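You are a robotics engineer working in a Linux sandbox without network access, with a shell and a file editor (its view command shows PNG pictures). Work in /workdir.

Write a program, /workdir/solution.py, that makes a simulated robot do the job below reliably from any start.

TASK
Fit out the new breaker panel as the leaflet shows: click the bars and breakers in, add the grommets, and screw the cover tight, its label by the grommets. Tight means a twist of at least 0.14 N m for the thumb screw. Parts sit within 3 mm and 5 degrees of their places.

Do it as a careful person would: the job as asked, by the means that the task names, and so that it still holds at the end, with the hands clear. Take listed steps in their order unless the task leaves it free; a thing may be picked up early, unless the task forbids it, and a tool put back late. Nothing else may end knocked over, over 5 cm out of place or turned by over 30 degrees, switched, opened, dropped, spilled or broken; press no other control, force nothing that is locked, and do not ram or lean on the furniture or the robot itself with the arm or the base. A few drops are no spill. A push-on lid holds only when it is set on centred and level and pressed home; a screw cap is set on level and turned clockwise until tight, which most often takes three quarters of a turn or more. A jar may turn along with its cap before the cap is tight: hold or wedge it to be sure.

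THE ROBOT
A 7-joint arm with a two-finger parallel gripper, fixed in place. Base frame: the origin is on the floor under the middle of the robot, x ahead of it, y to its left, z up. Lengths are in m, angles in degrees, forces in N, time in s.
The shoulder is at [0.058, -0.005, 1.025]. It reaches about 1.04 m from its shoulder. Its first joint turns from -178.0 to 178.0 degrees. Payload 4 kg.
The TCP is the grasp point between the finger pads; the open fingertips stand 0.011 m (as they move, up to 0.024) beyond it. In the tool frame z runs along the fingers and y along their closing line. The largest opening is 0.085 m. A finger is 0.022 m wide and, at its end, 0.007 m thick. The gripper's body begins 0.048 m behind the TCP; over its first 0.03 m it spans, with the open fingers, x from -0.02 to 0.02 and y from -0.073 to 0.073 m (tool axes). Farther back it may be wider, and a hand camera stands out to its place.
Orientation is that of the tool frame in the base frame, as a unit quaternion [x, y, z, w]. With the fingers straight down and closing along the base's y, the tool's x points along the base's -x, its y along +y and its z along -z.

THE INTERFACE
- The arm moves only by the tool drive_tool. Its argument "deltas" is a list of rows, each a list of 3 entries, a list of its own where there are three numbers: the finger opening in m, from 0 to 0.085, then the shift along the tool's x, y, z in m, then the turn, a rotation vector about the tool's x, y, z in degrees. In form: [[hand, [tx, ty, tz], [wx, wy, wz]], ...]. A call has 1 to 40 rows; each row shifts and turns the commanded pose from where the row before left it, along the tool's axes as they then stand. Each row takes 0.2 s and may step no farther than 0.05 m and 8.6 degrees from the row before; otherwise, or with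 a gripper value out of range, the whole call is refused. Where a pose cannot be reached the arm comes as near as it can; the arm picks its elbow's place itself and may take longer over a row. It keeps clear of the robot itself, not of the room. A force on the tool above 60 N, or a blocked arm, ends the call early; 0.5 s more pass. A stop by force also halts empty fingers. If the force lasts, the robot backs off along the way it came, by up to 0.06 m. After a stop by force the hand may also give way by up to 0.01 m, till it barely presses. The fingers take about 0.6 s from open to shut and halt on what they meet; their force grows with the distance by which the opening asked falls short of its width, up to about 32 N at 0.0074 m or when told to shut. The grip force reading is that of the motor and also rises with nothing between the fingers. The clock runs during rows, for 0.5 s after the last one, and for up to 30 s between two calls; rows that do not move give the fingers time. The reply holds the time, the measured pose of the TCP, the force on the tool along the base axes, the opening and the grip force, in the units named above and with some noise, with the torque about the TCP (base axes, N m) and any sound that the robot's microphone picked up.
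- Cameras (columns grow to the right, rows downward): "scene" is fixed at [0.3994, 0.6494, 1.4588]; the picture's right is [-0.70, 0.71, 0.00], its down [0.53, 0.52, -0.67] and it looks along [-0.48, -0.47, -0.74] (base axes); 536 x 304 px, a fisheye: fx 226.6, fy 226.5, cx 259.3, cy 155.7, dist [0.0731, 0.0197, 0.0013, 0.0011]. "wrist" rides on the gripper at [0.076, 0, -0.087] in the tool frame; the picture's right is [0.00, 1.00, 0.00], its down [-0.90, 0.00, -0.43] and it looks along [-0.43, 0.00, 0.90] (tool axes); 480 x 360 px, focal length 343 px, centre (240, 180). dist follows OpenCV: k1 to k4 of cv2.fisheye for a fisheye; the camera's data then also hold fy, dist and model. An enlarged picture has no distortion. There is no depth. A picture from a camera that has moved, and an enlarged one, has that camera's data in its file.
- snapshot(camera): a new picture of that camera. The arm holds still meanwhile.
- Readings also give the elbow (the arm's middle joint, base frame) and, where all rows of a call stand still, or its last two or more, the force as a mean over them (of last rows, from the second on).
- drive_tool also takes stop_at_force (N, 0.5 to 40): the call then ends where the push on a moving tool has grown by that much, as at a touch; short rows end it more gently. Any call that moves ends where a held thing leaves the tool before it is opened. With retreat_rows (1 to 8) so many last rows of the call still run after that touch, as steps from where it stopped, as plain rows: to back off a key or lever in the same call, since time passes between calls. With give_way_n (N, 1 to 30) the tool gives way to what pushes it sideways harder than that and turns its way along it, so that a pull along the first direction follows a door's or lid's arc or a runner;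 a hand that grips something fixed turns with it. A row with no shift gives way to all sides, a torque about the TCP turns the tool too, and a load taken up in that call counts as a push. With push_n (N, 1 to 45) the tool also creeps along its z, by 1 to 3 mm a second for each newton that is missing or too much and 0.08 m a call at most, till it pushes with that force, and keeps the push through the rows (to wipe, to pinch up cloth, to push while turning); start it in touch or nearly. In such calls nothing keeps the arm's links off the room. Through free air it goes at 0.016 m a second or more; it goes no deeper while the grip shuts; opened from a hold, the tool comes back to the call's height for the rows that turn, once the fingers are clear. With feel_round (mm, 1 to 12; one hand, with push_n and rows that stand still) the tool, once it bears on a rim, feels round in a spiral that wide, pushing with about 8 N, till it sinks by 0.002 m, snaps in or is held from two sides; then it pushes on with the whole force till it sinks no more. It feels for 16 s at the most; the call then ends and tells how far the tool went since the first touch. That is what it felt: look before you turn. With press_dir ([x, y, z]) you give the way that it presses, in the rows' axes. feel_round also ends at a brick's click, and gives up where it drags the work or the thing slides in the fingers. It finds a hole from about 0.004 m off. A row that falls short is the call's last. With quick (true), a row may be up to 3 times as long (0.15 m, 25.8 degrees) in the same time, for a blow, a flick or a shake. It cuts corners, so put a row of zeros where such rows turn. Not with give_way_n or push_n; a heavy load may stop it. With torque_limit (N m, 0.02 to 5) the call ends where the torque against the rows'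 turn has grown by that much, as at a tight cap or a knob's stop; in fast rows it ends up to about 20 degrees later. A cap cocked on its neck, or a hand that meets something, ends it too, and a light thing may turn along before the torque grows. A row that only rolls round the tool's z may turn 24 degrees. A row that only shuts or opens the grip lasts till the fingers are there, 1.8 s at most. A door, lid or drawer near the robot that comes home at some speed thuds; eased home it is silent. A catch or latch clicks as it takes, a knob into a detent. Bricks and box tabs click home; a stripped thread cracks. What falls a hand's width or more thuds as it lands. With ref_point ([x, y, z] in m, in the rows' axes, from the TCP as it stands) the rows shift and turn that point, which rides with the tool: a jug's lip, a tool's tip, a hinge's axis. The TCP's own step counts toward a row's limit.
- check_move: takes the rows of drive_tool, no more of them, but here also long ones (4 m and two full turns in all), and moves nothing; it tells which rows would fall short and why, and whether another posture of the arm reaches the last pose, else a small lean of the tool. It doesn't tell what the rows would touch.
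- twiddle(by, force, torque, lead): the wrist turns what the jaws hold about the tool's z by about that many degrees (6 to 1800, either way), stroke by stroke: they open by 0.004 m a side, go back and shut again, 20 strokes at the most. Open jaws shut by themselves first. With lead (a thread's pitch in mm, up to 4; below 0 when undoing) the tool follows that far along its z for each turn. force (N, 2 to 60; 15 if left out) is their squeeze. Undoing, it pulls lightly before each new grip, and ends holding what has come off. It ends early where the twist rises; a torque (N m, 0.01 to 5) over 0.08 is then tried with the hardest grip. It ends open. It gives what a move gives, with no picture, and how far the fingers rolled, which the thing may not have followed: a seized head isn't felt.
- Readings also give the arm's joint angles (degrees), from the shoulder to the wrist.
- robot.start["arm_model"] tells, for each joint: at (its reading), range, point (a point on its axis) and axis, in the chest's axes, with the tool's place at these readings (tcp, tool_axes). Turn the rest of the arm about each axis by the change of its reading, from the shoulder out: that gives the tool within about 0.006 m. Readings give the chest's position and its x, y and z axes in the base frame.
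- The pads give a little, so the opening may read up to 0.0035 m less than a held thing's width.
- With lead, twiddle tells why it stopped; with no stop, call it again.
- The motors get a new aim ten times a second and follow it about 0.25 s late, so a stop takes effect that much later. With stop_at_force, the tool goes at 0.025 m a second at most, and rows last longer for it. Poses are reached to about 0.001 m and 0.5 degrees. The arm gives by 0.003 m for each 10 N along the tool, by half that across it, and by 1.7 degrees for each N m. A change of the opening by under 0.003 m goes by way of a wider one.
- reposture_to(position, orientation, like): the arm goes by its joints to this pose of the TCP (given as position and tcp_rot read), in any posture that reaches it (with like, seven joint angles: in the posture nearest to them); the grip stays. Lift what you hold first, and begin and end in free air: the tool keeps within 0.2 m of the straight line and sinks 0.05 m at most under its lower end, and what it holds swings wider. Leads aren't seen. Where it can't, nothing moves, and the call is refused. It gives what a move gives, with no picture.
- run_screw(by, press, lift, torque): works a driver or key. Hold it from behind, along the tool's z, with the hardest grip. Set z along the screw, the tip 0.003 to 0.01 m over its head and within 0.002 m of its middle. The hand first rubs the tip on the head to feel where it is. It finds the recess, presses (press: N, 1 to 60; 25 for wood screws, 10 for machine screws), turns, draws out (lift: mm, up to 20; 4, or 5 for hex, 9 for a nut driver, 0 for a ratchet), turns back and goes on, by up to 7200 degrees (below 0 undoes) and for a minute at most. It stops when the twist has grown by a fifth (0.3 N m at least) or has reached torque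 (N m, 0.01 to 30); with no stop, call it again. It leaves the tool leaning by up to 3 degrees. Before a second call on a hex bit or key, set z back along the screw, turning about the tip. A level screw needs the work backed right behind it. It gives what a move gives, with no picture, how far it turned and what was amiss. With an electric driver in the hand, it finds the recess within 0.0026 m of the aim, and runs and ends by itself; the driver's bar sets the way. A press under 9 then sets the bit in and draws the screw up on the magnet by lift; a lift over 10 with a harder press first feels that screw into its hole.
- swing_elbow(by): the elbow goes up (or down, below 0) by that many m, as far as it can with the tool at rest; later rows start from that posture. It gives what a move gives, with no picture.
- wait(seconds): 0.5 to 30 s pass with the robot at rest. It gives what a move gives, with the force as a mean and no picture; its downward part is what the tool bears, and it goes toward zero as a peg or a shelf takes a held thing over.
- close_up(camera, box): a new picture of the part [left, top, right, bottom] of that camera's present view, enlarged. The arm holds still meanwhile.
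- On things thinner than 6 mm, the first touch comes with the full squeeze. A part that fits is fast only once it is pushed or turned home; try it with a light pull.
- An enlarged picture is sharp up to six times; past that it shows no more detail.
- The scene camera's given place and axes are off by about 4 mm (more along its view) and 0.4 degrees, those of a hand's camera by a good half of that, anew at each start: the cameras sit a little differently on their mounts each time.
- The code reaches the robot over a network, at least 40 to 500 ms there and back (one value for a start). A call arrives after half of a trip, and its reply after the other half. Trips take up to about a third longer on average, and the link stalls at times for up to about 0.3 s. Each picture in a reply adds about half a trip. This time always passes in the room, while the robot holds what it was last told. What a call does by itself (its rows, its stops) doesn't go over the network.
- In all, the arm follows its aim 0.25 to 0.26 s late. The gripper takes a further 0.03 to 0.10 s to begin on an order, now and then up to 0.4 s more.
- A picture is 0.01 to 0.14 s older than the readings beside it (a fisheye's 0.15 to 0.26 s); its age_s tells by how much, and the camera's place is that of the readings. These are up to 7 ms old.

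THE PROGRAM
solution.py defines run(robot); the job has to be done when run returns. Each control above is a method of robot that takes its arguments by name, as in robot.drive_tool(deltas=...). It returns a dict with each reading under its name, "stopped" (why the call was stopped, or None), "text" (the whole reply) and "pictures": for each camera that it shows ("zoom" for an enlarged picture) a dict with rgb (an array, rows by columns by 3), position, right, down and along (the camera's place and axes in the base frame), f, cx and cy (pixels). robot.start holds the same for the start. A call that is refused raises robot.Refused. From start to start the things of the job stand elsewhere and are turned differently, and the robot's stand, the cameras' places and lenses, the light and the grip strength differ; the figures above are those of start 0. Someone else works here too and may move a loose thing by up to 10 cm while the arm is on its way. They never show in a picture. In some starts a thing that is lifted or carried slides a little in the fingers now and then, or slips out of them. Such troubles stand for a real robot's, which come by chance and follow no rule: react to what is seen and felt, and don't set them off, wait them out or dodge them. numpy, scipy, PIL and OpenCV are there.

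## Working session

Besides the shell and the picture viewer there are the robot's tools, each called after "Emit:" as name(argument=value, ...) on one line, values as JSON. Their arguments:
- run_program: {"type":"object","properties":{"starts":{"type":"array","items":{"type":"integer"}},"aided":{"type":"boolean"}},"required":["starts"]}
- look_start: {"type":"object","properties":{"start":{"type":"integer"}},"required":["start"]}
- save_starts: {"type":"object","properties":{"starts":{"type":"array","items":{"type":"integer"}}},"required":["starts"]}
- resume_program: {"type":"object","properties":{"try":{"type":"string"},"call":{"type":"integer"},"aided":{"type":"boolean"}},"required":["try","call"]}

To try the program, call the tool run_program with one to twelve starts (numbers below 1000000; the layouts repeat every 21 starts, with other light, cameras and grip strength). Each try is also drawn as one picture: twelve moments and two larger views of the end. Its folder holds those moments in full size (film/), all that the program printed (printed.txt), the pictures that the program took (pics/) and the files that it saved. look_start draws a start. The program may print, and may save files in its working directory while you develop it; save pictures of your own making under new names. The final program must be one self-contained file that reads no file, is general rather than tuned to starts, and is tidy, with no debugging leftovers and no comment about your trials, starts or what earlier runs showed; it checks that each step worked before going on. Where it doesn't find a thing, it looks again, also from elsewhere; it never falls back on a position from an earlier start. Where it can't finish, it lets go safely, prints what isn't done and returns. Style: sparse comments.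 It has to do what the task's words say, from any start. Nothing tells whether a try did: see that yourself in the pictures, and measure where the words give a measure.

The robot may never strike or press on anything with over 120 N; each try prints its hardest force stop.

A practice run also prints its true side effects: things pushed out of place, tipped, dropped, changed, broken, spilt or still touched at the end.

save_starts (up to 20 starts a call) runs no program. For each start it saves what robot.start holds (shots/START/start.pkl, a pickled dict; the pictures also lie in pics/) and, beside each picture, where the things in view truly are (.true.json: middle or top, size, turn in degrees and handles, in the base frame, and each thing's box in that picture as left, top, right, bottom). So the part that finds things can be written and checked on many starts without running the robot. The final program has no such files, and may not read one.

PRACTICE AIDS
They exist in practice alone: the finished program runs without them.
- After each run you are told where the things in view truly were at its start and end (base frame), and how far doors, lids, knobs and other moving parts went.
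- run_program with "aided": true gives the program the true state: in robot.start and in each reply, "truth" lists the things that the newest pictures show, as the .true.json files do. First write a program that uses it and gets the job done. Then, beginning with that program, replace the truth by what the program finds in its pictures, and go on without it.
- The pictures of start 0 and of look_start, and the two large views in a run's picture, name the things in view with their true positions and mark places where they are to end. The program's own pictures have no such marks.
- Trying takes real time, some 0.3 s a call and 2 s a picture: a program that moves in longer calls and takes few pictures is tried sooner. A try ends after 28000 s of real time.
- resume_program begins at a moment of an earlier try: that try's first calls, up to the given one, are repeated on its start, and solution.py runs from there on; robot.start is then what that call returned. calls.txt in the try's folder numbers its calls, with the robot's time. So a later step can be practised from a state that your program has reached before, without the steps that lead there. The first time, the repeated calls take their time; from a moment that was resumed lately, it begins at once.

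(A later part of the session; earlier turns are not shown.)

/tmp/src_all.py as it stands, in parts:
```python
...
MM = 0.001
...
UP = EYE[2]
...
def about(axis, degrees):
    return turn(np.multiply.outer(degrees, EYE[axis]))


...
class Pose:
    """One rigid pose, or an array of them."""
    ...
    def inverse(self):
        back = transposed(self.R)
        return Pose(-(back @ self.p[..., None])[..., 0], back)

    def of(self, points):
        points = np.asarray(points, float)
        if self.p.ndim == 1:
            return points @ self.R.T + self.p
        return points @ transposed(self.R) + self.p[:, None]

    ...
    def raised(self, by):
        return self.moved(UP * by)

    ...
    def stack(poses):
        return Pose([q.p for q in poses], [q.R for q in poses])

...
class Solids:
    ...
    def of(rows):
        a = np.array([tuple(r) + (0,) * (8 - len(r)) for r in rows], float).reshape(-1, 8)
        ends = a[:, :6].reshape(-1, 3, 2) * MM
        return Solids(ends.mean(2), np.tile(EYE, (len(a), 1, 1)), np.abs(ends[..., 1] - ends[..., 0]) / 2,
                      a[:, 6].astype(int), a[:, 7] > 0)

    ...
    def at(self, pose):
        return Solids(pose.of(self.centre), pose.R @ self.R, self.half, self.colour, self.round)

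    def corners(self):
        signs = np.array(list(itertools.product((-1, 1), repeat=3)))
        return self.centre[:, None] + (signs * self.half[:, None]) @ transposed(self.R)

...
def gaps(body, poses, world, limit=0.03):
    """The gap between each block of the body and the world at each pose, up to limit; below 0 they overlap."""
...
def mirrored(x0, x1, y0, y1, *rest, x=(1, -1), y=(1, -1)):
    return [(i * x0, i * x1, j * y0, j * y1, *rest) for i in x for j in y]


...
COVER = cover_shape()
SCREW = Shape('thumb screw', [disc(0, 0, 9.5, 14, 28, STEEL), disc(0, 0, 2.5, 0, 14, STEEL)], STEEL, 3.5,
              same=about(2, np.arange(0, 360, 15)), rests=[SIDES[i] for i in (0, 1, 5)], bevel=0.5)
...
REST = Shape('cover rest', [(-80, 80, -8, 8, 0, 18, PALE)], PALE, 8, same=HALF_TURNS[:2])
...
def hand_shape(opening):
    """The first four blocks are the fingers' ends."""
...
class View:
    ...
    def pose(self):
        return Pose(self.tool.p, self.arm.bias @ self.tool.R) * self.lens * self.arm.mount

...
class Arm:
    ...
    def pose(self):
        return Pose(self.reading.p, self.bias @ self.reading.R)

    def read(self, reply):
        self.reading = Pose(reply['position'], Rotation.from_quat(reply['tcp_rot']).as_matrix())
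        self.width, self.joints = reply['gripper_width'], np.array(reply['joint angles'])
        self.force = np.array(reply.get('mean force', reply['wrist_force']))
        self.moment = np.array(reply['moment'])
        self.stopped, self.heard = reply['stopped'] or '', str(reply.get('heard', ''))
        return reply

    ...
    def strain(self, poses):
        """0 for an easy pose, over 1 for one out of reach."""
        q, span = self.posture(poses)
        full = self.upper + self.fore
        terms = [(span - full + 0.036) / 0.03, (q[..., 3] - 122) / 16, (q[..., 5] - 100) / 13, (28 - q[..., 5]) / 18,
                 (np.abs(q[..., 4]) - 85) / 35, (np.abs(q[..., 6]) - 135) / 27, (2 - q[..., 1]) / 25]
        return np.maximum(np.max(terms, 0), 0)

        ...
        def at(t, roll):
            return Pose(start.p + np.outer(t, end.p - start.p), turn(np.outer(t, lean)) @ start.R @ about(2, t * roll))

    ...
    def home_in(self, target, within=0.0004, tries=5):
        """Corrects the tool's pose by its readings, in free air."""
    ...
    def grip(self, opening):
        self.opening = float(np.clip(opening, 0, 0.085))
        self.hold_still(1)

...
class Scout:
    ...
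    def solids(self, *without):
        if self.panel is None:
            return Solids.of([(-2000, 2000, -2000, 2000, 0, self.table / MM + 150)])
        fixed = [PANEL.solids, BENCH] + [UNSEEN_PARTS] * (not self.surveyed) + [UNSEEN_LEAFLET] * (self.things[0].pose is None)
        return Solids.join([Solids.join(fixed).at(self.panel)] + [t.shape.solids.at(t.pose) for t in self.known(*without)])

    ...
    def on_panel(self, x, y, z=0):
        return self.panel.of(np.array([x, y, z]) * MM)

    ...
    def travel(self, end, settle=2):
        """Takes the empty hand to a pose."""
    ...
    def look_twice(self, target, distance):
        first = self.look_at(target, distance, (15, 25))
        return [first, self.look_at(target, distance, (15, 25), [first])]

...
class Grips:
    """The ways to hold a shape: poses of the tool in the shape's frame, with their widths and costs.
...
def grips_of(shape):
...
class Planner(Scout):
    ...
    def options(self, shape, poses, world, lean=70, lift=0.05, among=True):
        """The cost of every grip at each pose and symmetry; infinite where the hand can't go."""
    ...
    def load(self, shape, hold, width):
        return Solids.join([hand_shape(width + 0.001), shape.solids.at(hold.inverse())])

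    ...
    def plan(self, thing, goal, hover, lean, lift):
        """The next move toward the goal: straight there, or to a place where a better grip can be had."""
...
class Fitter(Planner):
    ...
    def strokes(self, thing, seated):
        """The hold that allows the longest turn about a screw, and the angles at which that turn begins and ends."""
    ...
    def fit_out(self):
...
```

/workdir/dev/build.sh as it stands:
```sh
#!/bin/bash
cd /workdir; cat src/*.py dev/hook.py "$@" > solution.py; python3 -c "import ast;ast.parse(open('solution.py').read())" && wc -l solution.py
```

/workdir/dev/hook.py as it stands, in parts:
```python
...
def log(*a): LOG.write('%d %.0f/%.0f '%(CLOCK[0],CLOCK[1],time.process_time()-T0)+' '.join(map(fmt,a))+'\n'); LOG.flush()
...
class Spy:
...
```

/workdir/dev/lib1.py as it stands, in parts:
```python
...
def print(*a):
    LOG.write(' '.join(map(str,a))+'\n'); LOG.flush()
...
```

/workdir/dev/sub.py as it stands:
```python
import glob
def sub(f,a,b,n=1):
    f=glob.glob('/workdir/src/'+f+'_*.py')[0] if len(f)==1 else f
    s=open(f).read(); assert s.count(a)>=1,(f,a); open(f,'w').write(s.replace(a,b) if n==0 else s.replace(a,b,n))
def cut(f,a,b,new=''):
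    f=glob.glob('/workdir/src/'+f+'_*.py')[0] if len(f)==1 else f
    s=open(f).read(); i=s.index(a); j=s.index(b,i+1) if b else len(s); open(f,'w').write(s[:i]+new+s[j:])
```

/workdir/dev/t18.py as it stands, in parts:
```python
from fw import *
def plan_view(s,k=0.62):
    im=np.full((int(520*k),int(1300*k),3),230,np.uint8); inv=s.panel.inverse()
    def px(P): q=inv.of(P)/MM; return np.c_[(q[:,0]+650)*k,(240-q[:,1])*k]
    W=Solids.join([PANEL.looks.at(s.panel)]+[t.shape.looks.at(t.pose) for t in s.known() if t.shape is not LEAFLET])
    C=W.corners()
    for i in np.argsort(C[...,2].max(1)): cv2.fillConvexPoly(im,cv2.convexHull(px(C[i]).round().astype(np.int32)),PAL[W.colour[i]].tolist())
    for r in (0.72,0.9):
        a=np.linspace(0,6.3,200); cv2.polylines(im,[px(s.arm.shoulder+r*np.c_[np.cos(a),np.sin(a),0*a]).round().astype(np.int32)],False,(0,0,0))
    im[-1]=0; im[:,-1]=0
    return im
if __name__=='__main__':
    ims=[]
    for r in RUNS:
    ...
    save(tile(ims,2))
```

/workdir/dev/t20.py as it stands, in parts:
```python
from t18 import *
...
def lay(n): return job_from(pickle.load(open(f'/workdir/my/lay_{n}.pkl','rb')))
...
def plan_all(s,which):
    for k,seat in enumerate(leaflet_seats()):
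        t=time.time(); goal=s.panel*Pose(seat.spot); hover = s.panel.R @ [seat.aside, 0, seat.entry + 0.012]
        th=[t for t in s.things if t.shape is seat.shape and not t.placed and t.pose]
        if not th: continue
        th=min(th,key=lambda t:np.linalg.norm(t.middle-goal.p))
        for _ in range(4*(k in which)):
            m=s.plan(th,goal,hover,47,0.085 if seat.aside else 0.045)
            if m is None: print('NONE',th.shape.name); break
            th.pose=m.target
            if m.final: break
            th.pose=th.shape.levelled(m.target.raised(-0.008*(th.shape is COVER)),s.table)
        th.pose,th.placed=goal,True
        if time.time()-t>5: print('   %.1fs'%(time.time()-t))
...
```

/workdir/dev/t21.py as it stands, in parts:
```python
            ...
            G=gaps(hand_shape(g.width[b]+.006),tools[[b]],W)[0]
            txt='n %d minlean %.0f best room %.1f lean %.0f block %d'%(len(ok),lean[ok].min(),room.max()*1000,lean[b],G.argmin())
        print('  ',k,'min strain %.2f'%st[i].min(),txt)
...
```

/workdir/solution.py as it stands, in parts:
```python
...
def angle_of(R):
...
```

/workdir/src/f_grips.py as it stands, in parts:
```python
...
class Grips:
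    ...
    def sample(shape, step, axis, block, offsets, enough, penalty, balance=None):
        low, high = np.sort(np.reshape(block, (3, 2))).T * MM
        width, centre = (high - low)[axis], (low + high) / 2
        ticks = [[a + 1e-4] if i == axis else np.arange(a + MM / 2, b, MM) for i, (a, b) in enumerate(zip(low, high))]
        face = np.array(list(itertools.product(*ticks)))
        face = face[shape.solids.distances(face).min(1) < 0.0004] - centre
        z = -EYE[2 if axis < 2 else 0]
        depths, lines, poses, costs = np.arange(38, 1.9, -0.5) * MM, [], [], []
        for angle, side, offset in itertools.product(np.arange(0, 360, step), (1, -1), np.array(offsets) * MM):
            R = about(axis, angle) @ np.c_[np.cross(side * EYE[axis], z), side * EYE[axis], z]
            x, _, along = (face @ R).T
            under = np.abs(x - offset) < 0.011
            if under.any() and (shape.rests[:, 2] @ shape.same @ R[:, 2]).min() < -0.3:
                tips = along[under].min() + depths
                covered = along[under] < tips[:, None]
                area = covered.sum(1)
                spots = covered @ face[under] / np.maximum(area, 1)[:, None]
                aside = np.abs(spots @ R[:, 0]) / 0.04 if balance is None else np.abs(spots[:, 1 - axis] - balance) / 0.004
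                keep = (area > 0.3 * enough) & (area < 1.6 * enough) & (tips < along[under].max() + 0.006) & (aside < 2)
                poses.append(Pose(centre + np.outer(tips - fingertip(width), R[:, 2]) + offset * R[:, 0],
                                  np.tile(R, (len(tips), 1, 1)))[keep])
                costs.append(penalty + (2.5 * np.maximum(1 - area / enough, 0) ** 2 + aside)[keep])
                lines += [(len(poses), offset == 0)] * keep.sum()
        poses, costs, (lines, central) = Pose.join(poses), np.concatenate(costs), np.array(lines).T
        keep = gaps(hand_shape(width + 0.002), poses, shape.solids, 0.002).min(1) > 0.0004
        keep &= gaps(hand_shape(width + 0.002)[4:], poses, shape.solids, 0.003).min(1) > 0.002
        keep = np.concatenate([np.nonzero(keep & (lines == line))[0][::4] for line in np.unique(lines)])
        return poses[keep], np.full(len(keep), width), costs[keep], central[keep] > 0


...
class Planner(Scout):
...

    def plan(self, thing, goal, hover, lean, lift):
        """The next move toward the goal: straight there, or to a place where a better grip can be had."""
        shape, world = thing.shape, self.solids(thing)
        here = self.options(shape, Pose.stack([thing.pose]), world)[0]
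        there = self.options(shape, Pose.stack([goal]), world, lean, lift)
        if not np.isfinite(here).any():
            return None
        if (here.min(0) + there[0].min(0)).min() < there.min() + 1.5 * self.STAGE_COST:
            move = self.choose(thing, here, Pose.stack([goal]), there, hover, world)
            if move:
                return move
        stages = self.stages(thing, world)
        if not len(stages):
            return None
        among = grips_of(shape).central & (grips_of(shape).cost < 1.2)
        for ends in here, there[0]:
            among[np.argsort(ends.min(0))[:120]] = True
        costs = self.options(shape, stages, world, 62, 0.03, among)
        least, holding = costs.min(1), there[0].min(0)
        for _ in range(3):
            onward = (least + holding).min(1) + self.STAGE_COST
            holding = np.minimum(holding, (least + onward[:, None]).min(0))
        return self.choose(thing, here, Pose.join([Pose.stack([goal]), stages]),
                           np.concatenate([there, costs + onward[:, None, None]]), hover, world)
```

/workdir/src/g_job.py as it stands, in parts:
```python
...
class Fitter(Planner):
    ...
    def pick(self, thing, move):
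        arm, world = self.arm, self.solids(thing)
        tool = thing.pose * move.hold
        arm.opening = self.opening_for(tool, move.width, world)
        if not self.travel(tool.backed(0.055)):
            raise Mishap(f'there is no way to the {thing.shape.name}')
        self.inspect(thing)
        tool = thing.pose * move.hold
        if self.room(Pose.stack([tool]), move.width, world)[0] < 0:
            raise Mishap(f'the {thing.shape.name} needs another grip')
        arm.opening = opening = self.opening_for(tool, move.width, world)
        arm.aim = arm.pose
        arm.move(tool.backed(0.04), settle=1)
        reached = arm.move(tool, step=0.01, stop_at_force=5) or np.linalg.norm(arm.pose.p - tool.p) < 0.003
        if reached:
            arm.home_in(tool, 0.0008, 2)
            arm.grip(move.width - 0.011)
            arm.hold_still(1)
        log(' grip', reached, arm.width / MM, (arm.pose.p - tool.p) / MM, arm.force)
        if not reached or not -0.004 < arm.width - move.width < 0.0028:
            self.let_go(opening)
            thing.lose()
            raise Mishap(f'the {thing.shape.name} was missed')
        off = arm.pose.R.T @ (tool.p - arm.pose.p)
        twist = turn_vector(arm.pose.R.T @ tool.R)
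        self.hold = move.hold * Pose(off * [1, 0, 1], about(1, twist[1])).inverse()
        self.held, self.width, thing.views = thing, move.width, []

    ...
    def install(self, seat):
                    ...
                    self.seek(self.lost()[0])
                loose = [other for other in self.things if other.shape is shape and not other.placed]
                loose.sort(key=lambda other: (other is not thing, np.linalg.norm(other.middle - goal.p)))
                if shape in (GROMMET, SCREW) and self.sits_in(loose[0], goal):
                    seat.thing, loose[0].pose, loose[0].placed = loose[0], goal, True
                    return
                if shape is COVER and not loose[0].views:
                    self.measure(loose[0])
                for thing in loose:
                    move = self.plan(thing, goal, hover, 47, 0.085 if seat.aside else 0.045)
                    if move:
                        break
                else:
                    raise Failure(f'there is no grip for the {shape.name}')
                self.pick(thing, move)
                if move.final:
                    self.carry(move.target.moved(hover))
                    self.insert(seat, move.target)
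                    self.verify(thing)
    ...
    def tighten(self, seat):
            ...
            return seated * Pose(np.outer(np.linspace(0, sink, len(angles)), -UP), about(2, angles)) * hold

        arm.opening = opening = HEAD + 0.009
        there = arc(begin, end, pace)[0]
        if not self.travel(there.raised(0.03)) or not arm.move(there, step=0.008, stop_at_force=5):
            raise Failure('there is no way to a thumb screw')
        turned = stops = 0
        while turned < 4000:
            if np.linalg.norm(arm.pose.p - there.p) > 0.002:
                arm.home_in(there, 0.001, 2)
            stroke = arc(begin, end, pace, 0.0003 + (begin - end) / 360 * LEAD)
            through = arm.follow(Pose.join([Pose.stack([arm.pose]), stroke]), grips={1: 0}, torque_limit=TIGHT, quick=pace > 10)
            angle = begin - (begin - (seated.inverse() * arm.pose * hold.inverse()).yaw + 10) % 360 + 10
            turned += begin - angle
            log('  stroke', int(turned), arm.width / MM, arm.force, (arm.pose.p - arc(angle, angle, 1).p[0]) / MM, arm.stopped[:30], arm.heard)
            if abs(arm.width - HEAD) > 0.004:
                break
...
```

View /workdir/my/m.png

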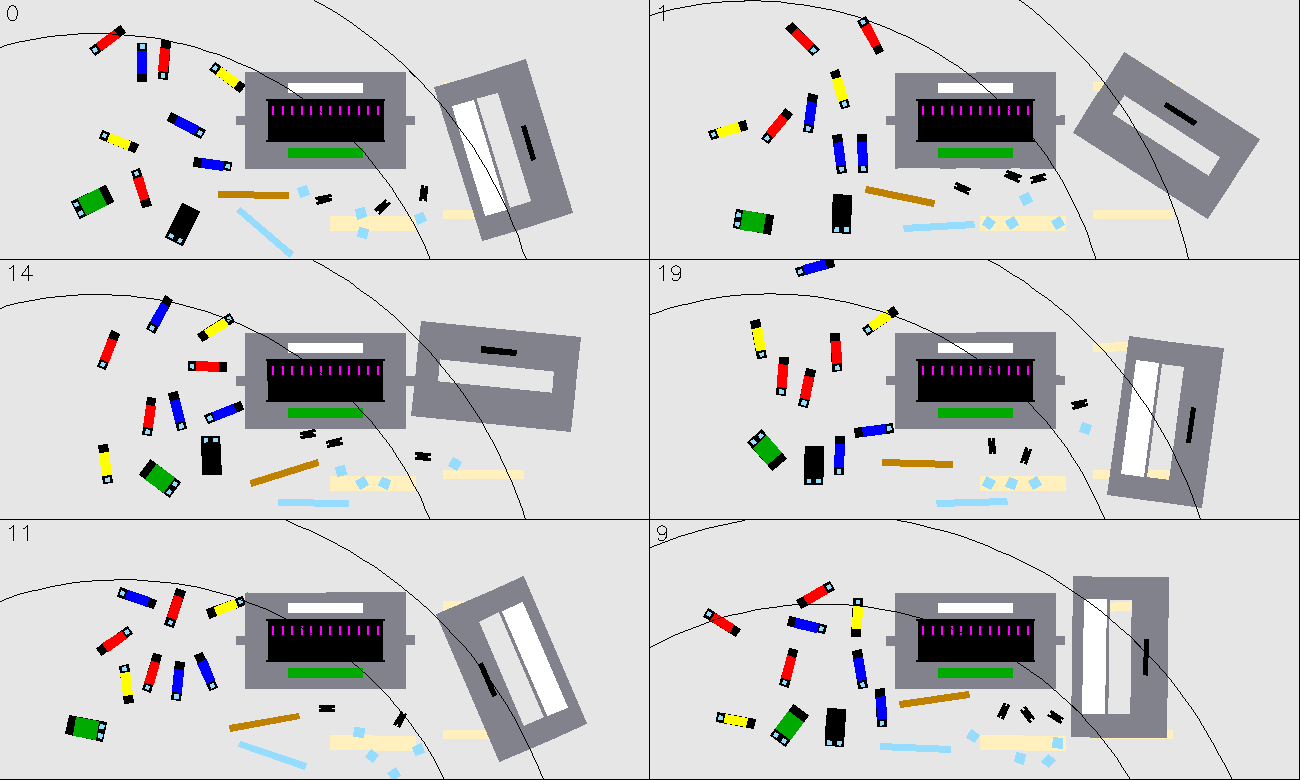

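```bash
cd /workdir/dev; cat > t28.py <<'EOF'
from t20 import *
G=grips_of(COVER)
for n in [1,14,19,0,11,4]:
    s=lay(n); plan_all(s,[]); c=next(t for t in s.things if t.shape is COVER); c.pose=next(t for t in lay(n).things if t.shape is COVER).pose
    for t,u in zip(s.things,lay(n).things):
        if t.shape is SCREW: t.pose=u.pose
    w=s.solids(c); here=s.options(COVER,Pose.stack([c.pose]),w)[0,0]
    print(n,'R',c.pose.R[2],'corner z',(c.pose.of([[x*.16,y*.095,0] for x in (-1,1) for y in (-1,1)])[:,2]-s.table)/MM,np.isfinite(here).sum())
    T=c.pose*G.poses; st=np.maximum(s.arm.strain(T),s.arm.strain(T.raised(0.05)))
    for wd in np.unique(G.width):
        k=np.nonzero((G.width==wd)&(st<1)&(T.R[:,2,2]<-0.3))[0]
        if len(k):
            room=s.room(T[k],wd,w); j=k[np.argsort(-np.minimum(room,0.002)+G.cost[k]*2e-4)[:2]]
            for g in j: print('   w',wd,len(k),'room %.1f'%(room[list(k).index(g)]/MM),'cost %.1f %.1f'%(G.cost[g],here[g]),'st %.2f'%st[g],G.poses.p[g]/MM,G.poses.R[g,:,2])
EOF
OMP_NUM_THREADS=1 python3 t28.py; python3 - <<'EOF'
import json
d=json.load(open('/workdir/shots/1/pics/000_scene.true.json')) if 0 else None
import glob
f=sorted(glob.glob('/workdir/shots/*/pics/*.true.json')); names=set()
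for x in f:
    d=json.load(open(x)); d=d if isinstance(d,list) else d.get('things',d)
    for t in d: names.add(t['name'] if isinstance(t,dict) else t)
print(len(f),names)
EOF
```

```text
5688 2.373382329940796
1 R [-0.04  0.06  1.  ] corner z [13.03 24.05  0.6  11.62] 0
   w 0.045 241 room 0.3 cost 4.1 inf st 0.07 [-137.5    -7.69   21.38] [ 0.    0.61 -0.79]
   w 0.045 241 room 0.3 cost 4.1 inf st 0.07 [-137.5    -7.69   21.38] [ 0.    0.61 -0.79]
14 R [-0.01  0.11  0.99] corner z [ 5.16 25.31  1.49 21.65] 0
   w 0.045 167 room 0.1 cost 1.6 inf st 0.79 [-137.5    -2.5     8.24] [ 0.    0.71 -0.71]
   w 0.045 167 room 0.1 cost 1.6 inf st 0.79 [-137.5    -2.5     8.24] [ 0.    0.71 -0.71]
19 R [0. 0. 1.] corner z [18.5  18.7  18.79 18.99] 1
   w 0.045 317 room -0.3 cost 4.1 inf st 0.78 [137.5  -14.58  17.28] [ 0.    0.92 -0.38]
   w 0.045 317 room -0.3 cost 4.1 inf st 0.78 [137.5  -14.58  17.28] [ 0.    0.92 -0.38]
   w 0.07200000000000001 1 room 2.9 cost 4.0 6.7 st 0.94 [ 11.6  -59.    15.13] [-0.87  0.   -0.5 ]
0 R [ 0. -0.  1.] corner z [18.68 18.49 19.47 19.29] 35
   w 0.045 47 room 5.5 cost 1.5 2.2 st 0.28 [137.5   -3.92   9.66] [ 0.    0.71 -0.71]
   w 0.045 47 room 4.1 cost 1.6 2.4 st 0.33 [137.5   -2.5    8.24] [ 0.    0.71 -0.71]
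11 R [ 0. -0.  1.] corner z [18.81 18.07 19.27 18.53] 111
   w 0.045 73 room 2.5 cost 1.6 2.9 st 0.34 [-137.5    10.18    7.44] [ 0.   -0.71 -0.71]
   w 0.045 73 room 8.0 cost 1.6 2.4 st 0.35 [-137.5    11.72   13.22] [ 0.   -0.71 -0.71]
   w 0.07 84 room 8.0 cost 1.5 3.0 st 0.84 [ 0.   50.84 22.34] [ 0.   -0.61 -0.79]
   w 0.07 84 room 8.0 cost 1.5 2.4 st 0.58 [ 0.   50.84 22.34] [ 0.   -0.61 -0.79]
4 R [0. 0. 1.] corner z [18.94 19.29 19.09 19.44] 271
   w 0.045 324 room 6.3 cost 1.5 2.2 st 0.47 [-137.5    11.3    11.29] [ 0.   -0.61 -0.79]
   w 0.045 324 room 6.3 cost 1.5 2.0 st 0.24 [-137.5    11.3    11.29] [ 0.   -0.61 -0.79]
   w 0.07 70 room 8.0 cost 1.5 1.7 st 0.00 [ 0.   55.25 21.84] [ 0.   -0.38 -0.92]
   w 0.07 70 room 8.0 cost 1.5 1.7 st 0.00 [ 0.   61.75 21.86] [ 0.   -0.38 -0.92]
40 {'main breaker', 'cable grommet', 'ground bar', 'neutral bar', 'double breaker', 'thumb screw', 'panel cover', 'breaker'}
```

```bash
cd /workdir/dev; cat > t28.py <<'EOF'
from t20 import *
offsets=np.arange(-15,16,3)
ends = [(0, block, offsets, 40, 1.5, 0.004) for block in mirrored(115, 160, -23, 23, 0, 3, y=(1,))]
sides = [(1, block, offsets, 40, 1.5, 0) for block in mirrored(-115, 115, 23, 95, 0, 3, x=(1,))]
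G=Grips(COVER,ends+sides,3.75); print(len(G.cost))
for n in [1,14,19]:
    s=lay(n); plan_all(s,[]); c=next(t for t in s.things if t.shape is COVER); c.pose=next(t for t in lay(n).things if t.shape is COVER).pose
    for t,u in zip(s.things,lay(n).things):
        if t.shape is SCREW: t.pose=u.pose
    w=s.solids(c); top=w.corners()[...,2].max(1)-s.table; lowW,highW=w[top<0.02],w[top>=0.02]
    print(n,[s.panel.inverse().of(t.pose.p)/MM for t in s.things if t.shape is REST and t.pose])
    T=c.pose*G.poses; st=np.maximum(s.arm.strain(T),s.arm.strain(T.raised(0.05)))
    for wd in np.unique(G.width):
        k=np.nonzero((G.width==wd)&(st<1.1)&(T.R[:,2,2]<-0.3))[0]
        if len(k):
            hi=s.room(T[k],wd,highW); lo=gaps(hand_shape(wd+0.001),T[k],lowW,0.01).min(1); lo2=gaps(hand_shape(wd+0.006),T[k],lowW,0.01).min(1)
            j=np.argsort(-np.minimum(hi,0.004)-np.minimum(lo,0.001)*2+G.cost[k]*1e-3)[:12:2]
            for i in j: g=k[i]; print('   w %.3f'%wd,len(k),'hi %.1f lo %.1f %.1f'%(hi[i]/MM,lo[i]/MM,lo2[i]/MM),'cost %.1f'%(G.cost[g]),'st %.2f'%st[g],G.poses.p[g]/MM,G.poses.R[g,:,2])
EOF
OMP_NUM_THREADS=1 python3 t28.py; grep -A8 "strip" ../runs/016_start0/log.txt | grep -v stock | cut -c1-200 | head -20;  grep -A8 " strip [0-9]" ../runs/016_start1/log.txt | grep -v stock | cut -c1-200 | head; grep -B1 -A6 "move cover" ../runs/016_start[01]/log.txt | cut -c18-200 | head -30
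```

```text
5688 1.8245415687561035
4730
1 [array([ 315.35, -187.51,   -0.4 ]), array([315.46,  69.66,  -0.4 ])]
   w 0.045 399 hi 8.0 lo 1.6 1.6 cost 3.9 st 0.58 [-137.5    -7.04   22.83] [ 0.    0.56 -0.83]
   w 0.045 399 hi 6.0 lo 1.1 0.9 cost 3.9 st 0.16 [-137.5   -12.4    20.35] [ 0.    0.75 -0.66]
   w 0.045 399 hi 8.0 lo 0.8 0.8 cost 3.6 st 0.06 [-137.5    -7.99   21.77] [ 0.    0.61 -0.79]
   w 0.045 399 hi 8.0 lo 0.1 1.0 cost 2.5 st 0.79 [-137.5    -0.13   23.3 ] [ 0.    0.56 -0.83]
   w 0.045 399 hi 8.0 lo 2.0 1.9 cost 4.3 st 0.00 [-137.5   -10.26   22.29] [ 0.    0.66 -0.75]
   w 0.045 399 hi 5.6 lo 0.0 0.7 cost 2.5 st 0.14 [-137.5    -5.72   21.01] [ 0.    0.79 -0.61]
14 [array([ 315.78, -188.04,   -0.4 ]), array([337.64,  42.5 ,  -0.4 ])]
   w 0.045 313 hi -20.0 lo 9.0 8.6 cost 1.6 st 0.96 [-137.5    -2.31   17.78] [ 0.    0.66 -0.75]
   w 0.045 313 hi -20.1 lo 9.3 10.0 cost 1.8 st 0.93 [-137.5    -3.62   19.28] [ 0.    0.66 -0.75]
   w 0.045 313 hi -19.8 lo 10.0 10.0 cost 2.2 st 0.98 [-137.5    -0.29   20.03] [ 0.    0.66 -0.75]
   w 0.045 313 hi -20.1 lo 7.6 7.3 cost 2.0 st 0.99 [-137.5    -0.99   16.28] [ 0.    0.66 -0.75]
   w 0.045 313 hi -19.9 lo 10.0 10.0 cost 2.2 st 0.96 [-137.5    -1.61   21.53] [ 0.    0.66 -0.75]
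   w 0.045 313 hi -19.6 lo 9.5 9.7 cost 2.5 st 1.01 [-137.5     1.03   18.53] [ 0.    0.66 -0.75]
   w 0.072 1 hi -9.1 lo 1.2 1.8 cost 4.0 st 1.07 [-13.33 -59.    16.13] [ 0.87  0.   -0.5 ]
19 [array([315.4,  68.3,  -0.4]), array([ 315.19, -187.8 ,   -0.4 ])]
   w 0.045 491 hi 8.0 lo 0.6 1.1 cost 2.7 st 0.42 [137.5   -8.09  20.03] [ 0.    0.87 -0.5 ]
   w 0.045 491 hi 8.0 lo 0.5 1.4 cost 2.6 st 1.04 [137.5    2.39  23.79] [ 0.    0.44 -0.9 ]
   w 0.045 491 hi 8.0 lo 0.5 1.2 cost 2.8 st 0.00 [137.5   -2.93  23.04] [ 0.    0.66 -0.75]
   w 0.045 491 hi 8.0 lo 0.2 1.0 cost 2.5 st 0.00 [137.5   -0.13  23.3 ] [ 0.    0.56 -0.83]
   w 0.045 491 hi 8.0 lo 0.0 0.6 cost 2.5 st 0.17 [137.5   -6.5   20.28] [ 0.    0.83 -0.56]
   w 0.045 491 hi 8.0 lo 0.5 1.2 cost 3.5 st 0.00 [137.5    1.07  23.03] [ 0.    0.66 -0.75]
   w 0.072 15 hi 8.0 lo 6.8 6.8 cost 1.9 st 1.02 [  5.6  -59.    15.13] [-0.87  0.   -0.5 ]
   w 0.072 15 hi 8.0 lo 10.0 10.0 cost 2.3 st 1.08 [  5.97 -59.    16.32] [-0.83  0.   -0.56]
   w 0.072 15 hi 8.0 lo 6.9 6.9 cost 2.5 st 0.99 [  7.33 -59.    16.13] [-0.87  0.   -0.5 ]
   w 0.072 15 hi 8.0 lo 10.0 10.0 cost 2.9 st 1.04 [  9.43 -59.    15.02] [-0.83  0.   -0.56]
   w 0.072 15 hi 8.0 lo 5.9 5.9 cost 3.3 st 0.94 [ 11.6  -59.    15.13] [-0.87  0.   -0.5 ]
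   w 0.072 15 hi 8.0 lo 9.8 9.8 cost 3.4 st 1.02 [ 11.51 -59.    12.8 ] [-0.83  0.   -0.56]
--
34 86/39 strip 2.19 0.045 [137.5 -5.9 14.8] [0.000 0.707 -0.707]
36 92/39  inspect cover 0.881 0.882 0.767 [-0.137 0.134 0.144] [0.046 -0.006 -0.051]
41 99/39  grip True 45.2 [-0.544 0.487 -0.630] [0.080 0.460 -0.100]
42 100/39 before [-0.350 0.200 0.340] [0.120 0.060 0.150]
43 103/39 lifted [0.1 0.4 -4.0] [-0.240 0.120 -0.040] 45.2
45 104/40  in hand cover [0.935 0.817 0.245 0.232] [0.570 0.002 -0.102] [-0.3 1.4 0.1]
48 108/40  in hand cover [0.932 0.696 0.279 0.336] [0.457 -0.051 -0.254] [-0.2 1.6 -0.0]
49 110/40  lower [-8.1 -4.2 0.6] [1.4 0.4 -3.2]  stopped in row 5: the force on the tool changed by
52 115/42 move thumb screw final cost 0.135 w 0.019 hold [0.0 5.0 37.3] [0.000 0.000 -1.000] lean 0.000115 0.000115
35 105/38 strip 2.49 0.045 [-137.5 -19.0 18.4] [0.000 0.609 -0.793]
37 111/39  inspect cover 0.898 0.85 0.77 [-0.421 0.210 0.144] [0.032 0.062 0.033]
43 122/39  grip True 45.2 [-0.225 -0.192 -0.169] [-0.050 0.460 0.230]
44 123/39 before [-0.270 -0.070 0.160] [-0.090 0.170 0.000]
45 126/39 lifted [0.3 -0.1 -3.0] [0.060 -0.180 0.060] 45.2
47 128/39  in hand cover [0.246 0.224 0.248 0.279] [-6.4 0.4 6.5] [0.441 -0.101 -0.135]
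50 133/40  in hand cover [0.24 0.246 0.237 0.322] [-6.5 0.4 6.6] [0.388 -0.241 -0.189]
51 136/40  lower [-1.1 -0.9 23.7] [0.0 -0.7 -3.9]  stopped in row 9: the force on the tool changed by
54 142/40 move thumb screw final cost 0.391 w 0.019 hold [-4.8 1.3 43.3] [0.000 0.000 -1.000] lean 0.000115 0.000115
```

```bash
cd /workdir/dev; python3 - <<'EOF'
from sub import *
sub('f',"keep = (area > 0.3 * enough) & (area < 1.6 * enough) & (tips < along[under].max() + 0.006) & (aside < 2)",
 "keep = (area > enough * (0.3 if balance is None else 0.12)) & (area < 1.6 * enough) & (aside < 1.5)\n                keep &= tips < along[under].max() + 0.006")
sub('f',"[0][::4] for line in","[0][::4 if balance is None else 2] for line in")
sub('f','''    def plan(self, thing, goal, hover, lean, lift):
        """The next move toward the goal: straight there, or to a place where a better grip can be had."""
        shape, world = thing.shape, self.solids(thing)
        here = self.options(shape, Pose.stack([thing.pose]), world)[0]
''','''    def plan(self, thing, goal, hover, lean, lift, graze=0):
        """The next move toward the goal: straight there, or to a place where a better grip can be had.
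        With graze, the fingertips may touch what the thing lies on."""
        shape, world = thing.shape, self.solids(thing)
        here = self.options(shape, Pose.stack([thing.pose]), world.at(Pose(-UP * graze)))[0]
''')
sub('g','''                for thing in loose:
                    move = self.plan(thing, goal, hover, 47, 0.085 if seat.aside else 0.045)
''','''                for thing, graze in itertools.product(loose, (0, 0.002)):
                    move = self.plan(thing, goal, hover, 47, 0.085 if seat.aside else 0.045, graze)
''')
sub('g',"move.width, world)[0] < 0:","move.width, world)[0] < -0.002:")
sub('t20.py',"m=s.plan(th,goal,hover,47,0.085 if seat.aside else 0.045)","m=s.plan(th,goal,hover,47,0.085 if seat.aside else 0.045) or s.plan(th,goal,hover,47,0.085 if seat.aside else 0.045,0.002)")
EOF
export OMP_NUM_THREADS=1; (python3 t20.py 0 [15] > /tmp/a0.txt 2>&1 & python3 t20.py 1 [15] > /tmp/a1.txt 2>&1; wait); cat /tmp/a0.txt /tmp/a1.txt | sed 's/-0\.000/0/g; s/0\.000/0/g; s/thumb screw/scr/' | cut -c1-140
cat > x5.py <<'EOF'
def run(robot):
    s=Fitter(Spy(robot)); arm=s.arm
    try:
        s.fit_out(); print('done')
    except Exception as e:
        log(traceback.format_exc()); print('failed',e)
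    try:
        seat=s.seats[16]
        if seat.thing and seat.thing.fast and s.held is None:
            th=seat.thing; seated=th.pose; hold,begin,end=s.strokes(th,seated)
            T=lambda a: seated*Pose(R=about(2,a))*hold
            arm.opening=0.028
            s.travel(T(begin).raised(0.03)); arm.move(T(begin),step=0.008); arm.home_in(T(begin)); arm.grip(0); a=begin
            log('EXP grip force',arm.robot.last['grip_force'])
            for lim in (0.1,0.14,0.18,0.22,0.26,0.32,0.4):
                arm.move(T(a-28),angle=4,torque_limit=lim); b=(seated.inverse()*arm.pose*hold.inverse()).yaw
                log('EXP',lim,(a-b)%360,arm.stopped[:200],arm.heard); a=b
            arm.grip(0.028); arm.move(T(a+60)); arm.move(T(a+120),settle=1)
            if hold.R[2,2]<-0.99:
                for tq in (0.15,0.25):
                    r=arm.read(arm.robot.twiddle(by=120,torque=tq,lead=0.8)); log('EXP twiddle',tq,r['text'].replace('\n',' | ')[:420])
            arm.aim=arm.pose; arm.opening=0.035; arm.move(arm.aim.raised(0.04),step=0.01)
        s.look_twice(s.on_panel(0,0,60),0.36)
    except Exception as e:
        log(traceback.format_exc())
EOF
./build.sh dev/x5.py
```

```text
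8113 1.8344337940216064
LAYOUT 0
move cover [-400.0 -25.0 7.6] cost 10.5 w 0.045 hold [137.5 -3.5 17.7] [0 0.707 -0.707] lean 44.9 45
move cover final cost 0.897 w 0.008 hold [-7.4 52.0 32.0] [0.383 0 -0.924] lean 22.5 22.5
LAYOUT 2
move cover [-375.0 150.0 7.6] cost 4.83 w 0.008 hold [9.3 52.0 30.1] [-0.500 0 -0.866] lean 29.8 30
move cover final cost 1.26 w 0.008 hold [2.2 52.0 31.1] [-0.131 0 -0.991] lean 7.5 7.5
LAYOUT 4
move cover [-400.0 100.0 7.6] cost 7.45 w 0.07 hold [0.0 55.2 21.8] [0 -0.383 -0.924] lean 22.4 22.5
move cover final cost 1.24 w 0.008 hold [-2.2 52.0 31.1] [0.131 0 -0.991] lean 7.5 7.5
LAYOUT 7
move cover [-375.0 150.0 7.6] cost 7.39 w 0.008 hold [-39.0 52.0 27.3] [0.866 0 -0.500] lean 60 60
move cover final cost 0.494 w 0.008 hold [-2.2 52.0 31.1] [0.131 0 -0.991] lean 7.5 7.5
LAYOUT 10
move cover final cost 2.09 w 0.008 hold [-12.0 52.0 29.6] [0.609 0 -0.793] lean 37.4 37.5
LAYOUT 14
NONE cover
8113 2.2682535648345947
LAYOUT 1
move cover [-375.0 150.0 7.6] cost 14.3 w 0.045 hold [-137.5 -5.0 23.5] [0 0.707 -0.707] lean 48.4 45
move cover final cost 0.74 w 0.008 hold [-2.2 52.0 31.1] [0.131 0 -0.991] lean 7.5 7.5
LAYOUT 3
move cover [-375.0 150.0 7.6] cost 5.87 w 0.008 hold [17.2 52.0 27.2] [-0.793 0 -0.609] lean 52.7 52.5
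move cover final cost 1.26 w 0.008 hold [-2.2 52.0 31.1] [0.131 0 -0.991] lean 7.5 7.5
LAYOUT 5
move cover final cost 1.28 w 0.008 hold [-4.3 52.0 29.9] [0.259 0 -0.966] lean 15 15
LAYOUT 9
move cover [-400.0 -25.0 7.6] cost 9.58 w 0.008 hold [35.5 52.0 25.3] [-0.866 0 -0.500] lean 59.9 60
move cover final cost 2.43 w 0.008 hold [-13.2 52.0 31.2] [0.609 0 -0.793] lean 37.5 37.5
LAYOUT 11
move cover [-400.0 -25.0 7.6] cost 9.18 w 0.07 hold [0.0 59.9 24.2] [0 -0.609 -0.793] lean 37.7 37.5
move cover final cost 1.88 w 0.008 hold [-10.3 52.0 31.9] [0.500 0 -0.866] lean 30 30
LAYOUT 19
move cover [-400.0 -25.0 7.6] cost 14.1 w 0.045 hold [137.5 -5.0 23.5] [0 0.707 -0.707] lean 45.1 45
move cover final cost 1.17 w 0.008 hold [-4.8 52.0 31.8] [0.259 0 -0.966] lean 15 15
1834 solution.py
```

```bash
cd /workdir/dev; python3 - <<'EOF'
from sub import *
sub('g',"if np.linalg.norm(arm.pose.p - there.p) > 0.002:","if np.linalg.norm(arm.pose.p - there.p) > 0.002 or angle_of(arm.pose.R @ there.R.T) > 3:")
EOF
./build.sh dev/x5.py; cat > undef.py <<'EOF'
import ast,builtins,sys,symtable
src=open('/workdir/solution.py').read(); top=symtable.symtable(src,'s','exec'); G={s.get_name() for s in top.get_symbols() if s.is_assigned() or s.is_imported() or s.is_namespace()}
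def walk(t):
    for s in t.get_symbols():
        if s.is_global() and s.is_referenced() and s.get_name() not in G and not hasattr(builtins,s.get_name()): print('UNDEF',t.get_name(),s.get_name())
    for c in t.get_children(): walk(c)
walk(top)
tree=ast.parse(src); defs={n.name for n in ast.walk(tree) if isinstance(n,ast.FunctionDef)}|{n.attr for n in ast.walk(tree) if isinstance(n,ast.Attribute) and isinstance(n.ctx,ast.Store)}|{t.id for c in ast.walk(tree) if isinstance(c,ast.ClassDef) for n in c.body if isinstance(n,ast.Assign) for t in n.targets}
for n in ast.walk(tree):
    if isinstance(n,ast.Attribute) and isinstance(n.value,ast.Name) and n.value.id in('self','arm','thing','seat','shape','move','seen') and n.attr not in defs: print('ATTR',n.lineno,n.value.id,n.attr)
used={n.attr for n in ast.walk(tree) if isinstance(n,ast.Attribute) and isinstance(n.ctx,ast.Load)}|{n.id for n in ast.walk(tree) if isinstance(n,ast.Name) and isinstance(n.ctx,ast.Load)}
print('UNUSED',sorted(d for d in defs|G if d not in used and not d.startswith('__')))
EOF
python3 undef.py; OMP_NUM_THREADS=1 python3 -c "
from t20 import *
import resource
plan_all(lay(1),[15]); print(resource.getrusage(resource.RUSAGE_SELF).ru_maxrss/1e3)"; free -m; df -h /workdir | tail -1
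```

```text
1834 solution.py
UNUSED ['os', 'restore', 'run']
8113 2.3802525997161865
move cover [-375.0 150.0 7.6] cost 14.3 w 0.045 hold [-137.5 -5.0 23.5] [0.000 0.707 -0.707] lean 48.4 45
move cover final cost 0.74 w 0.008 hold [-2.2 52.0 31.1] [0.131 0.000 -0.991] lean 7.5 7.5
102.036
               total        used        free      shared  buff/cache   available
Mem:            3987         380        3557          13         268        3606
Swap:              0           0           0
/dev/vda        252G  1.8G   80G   3% /
```

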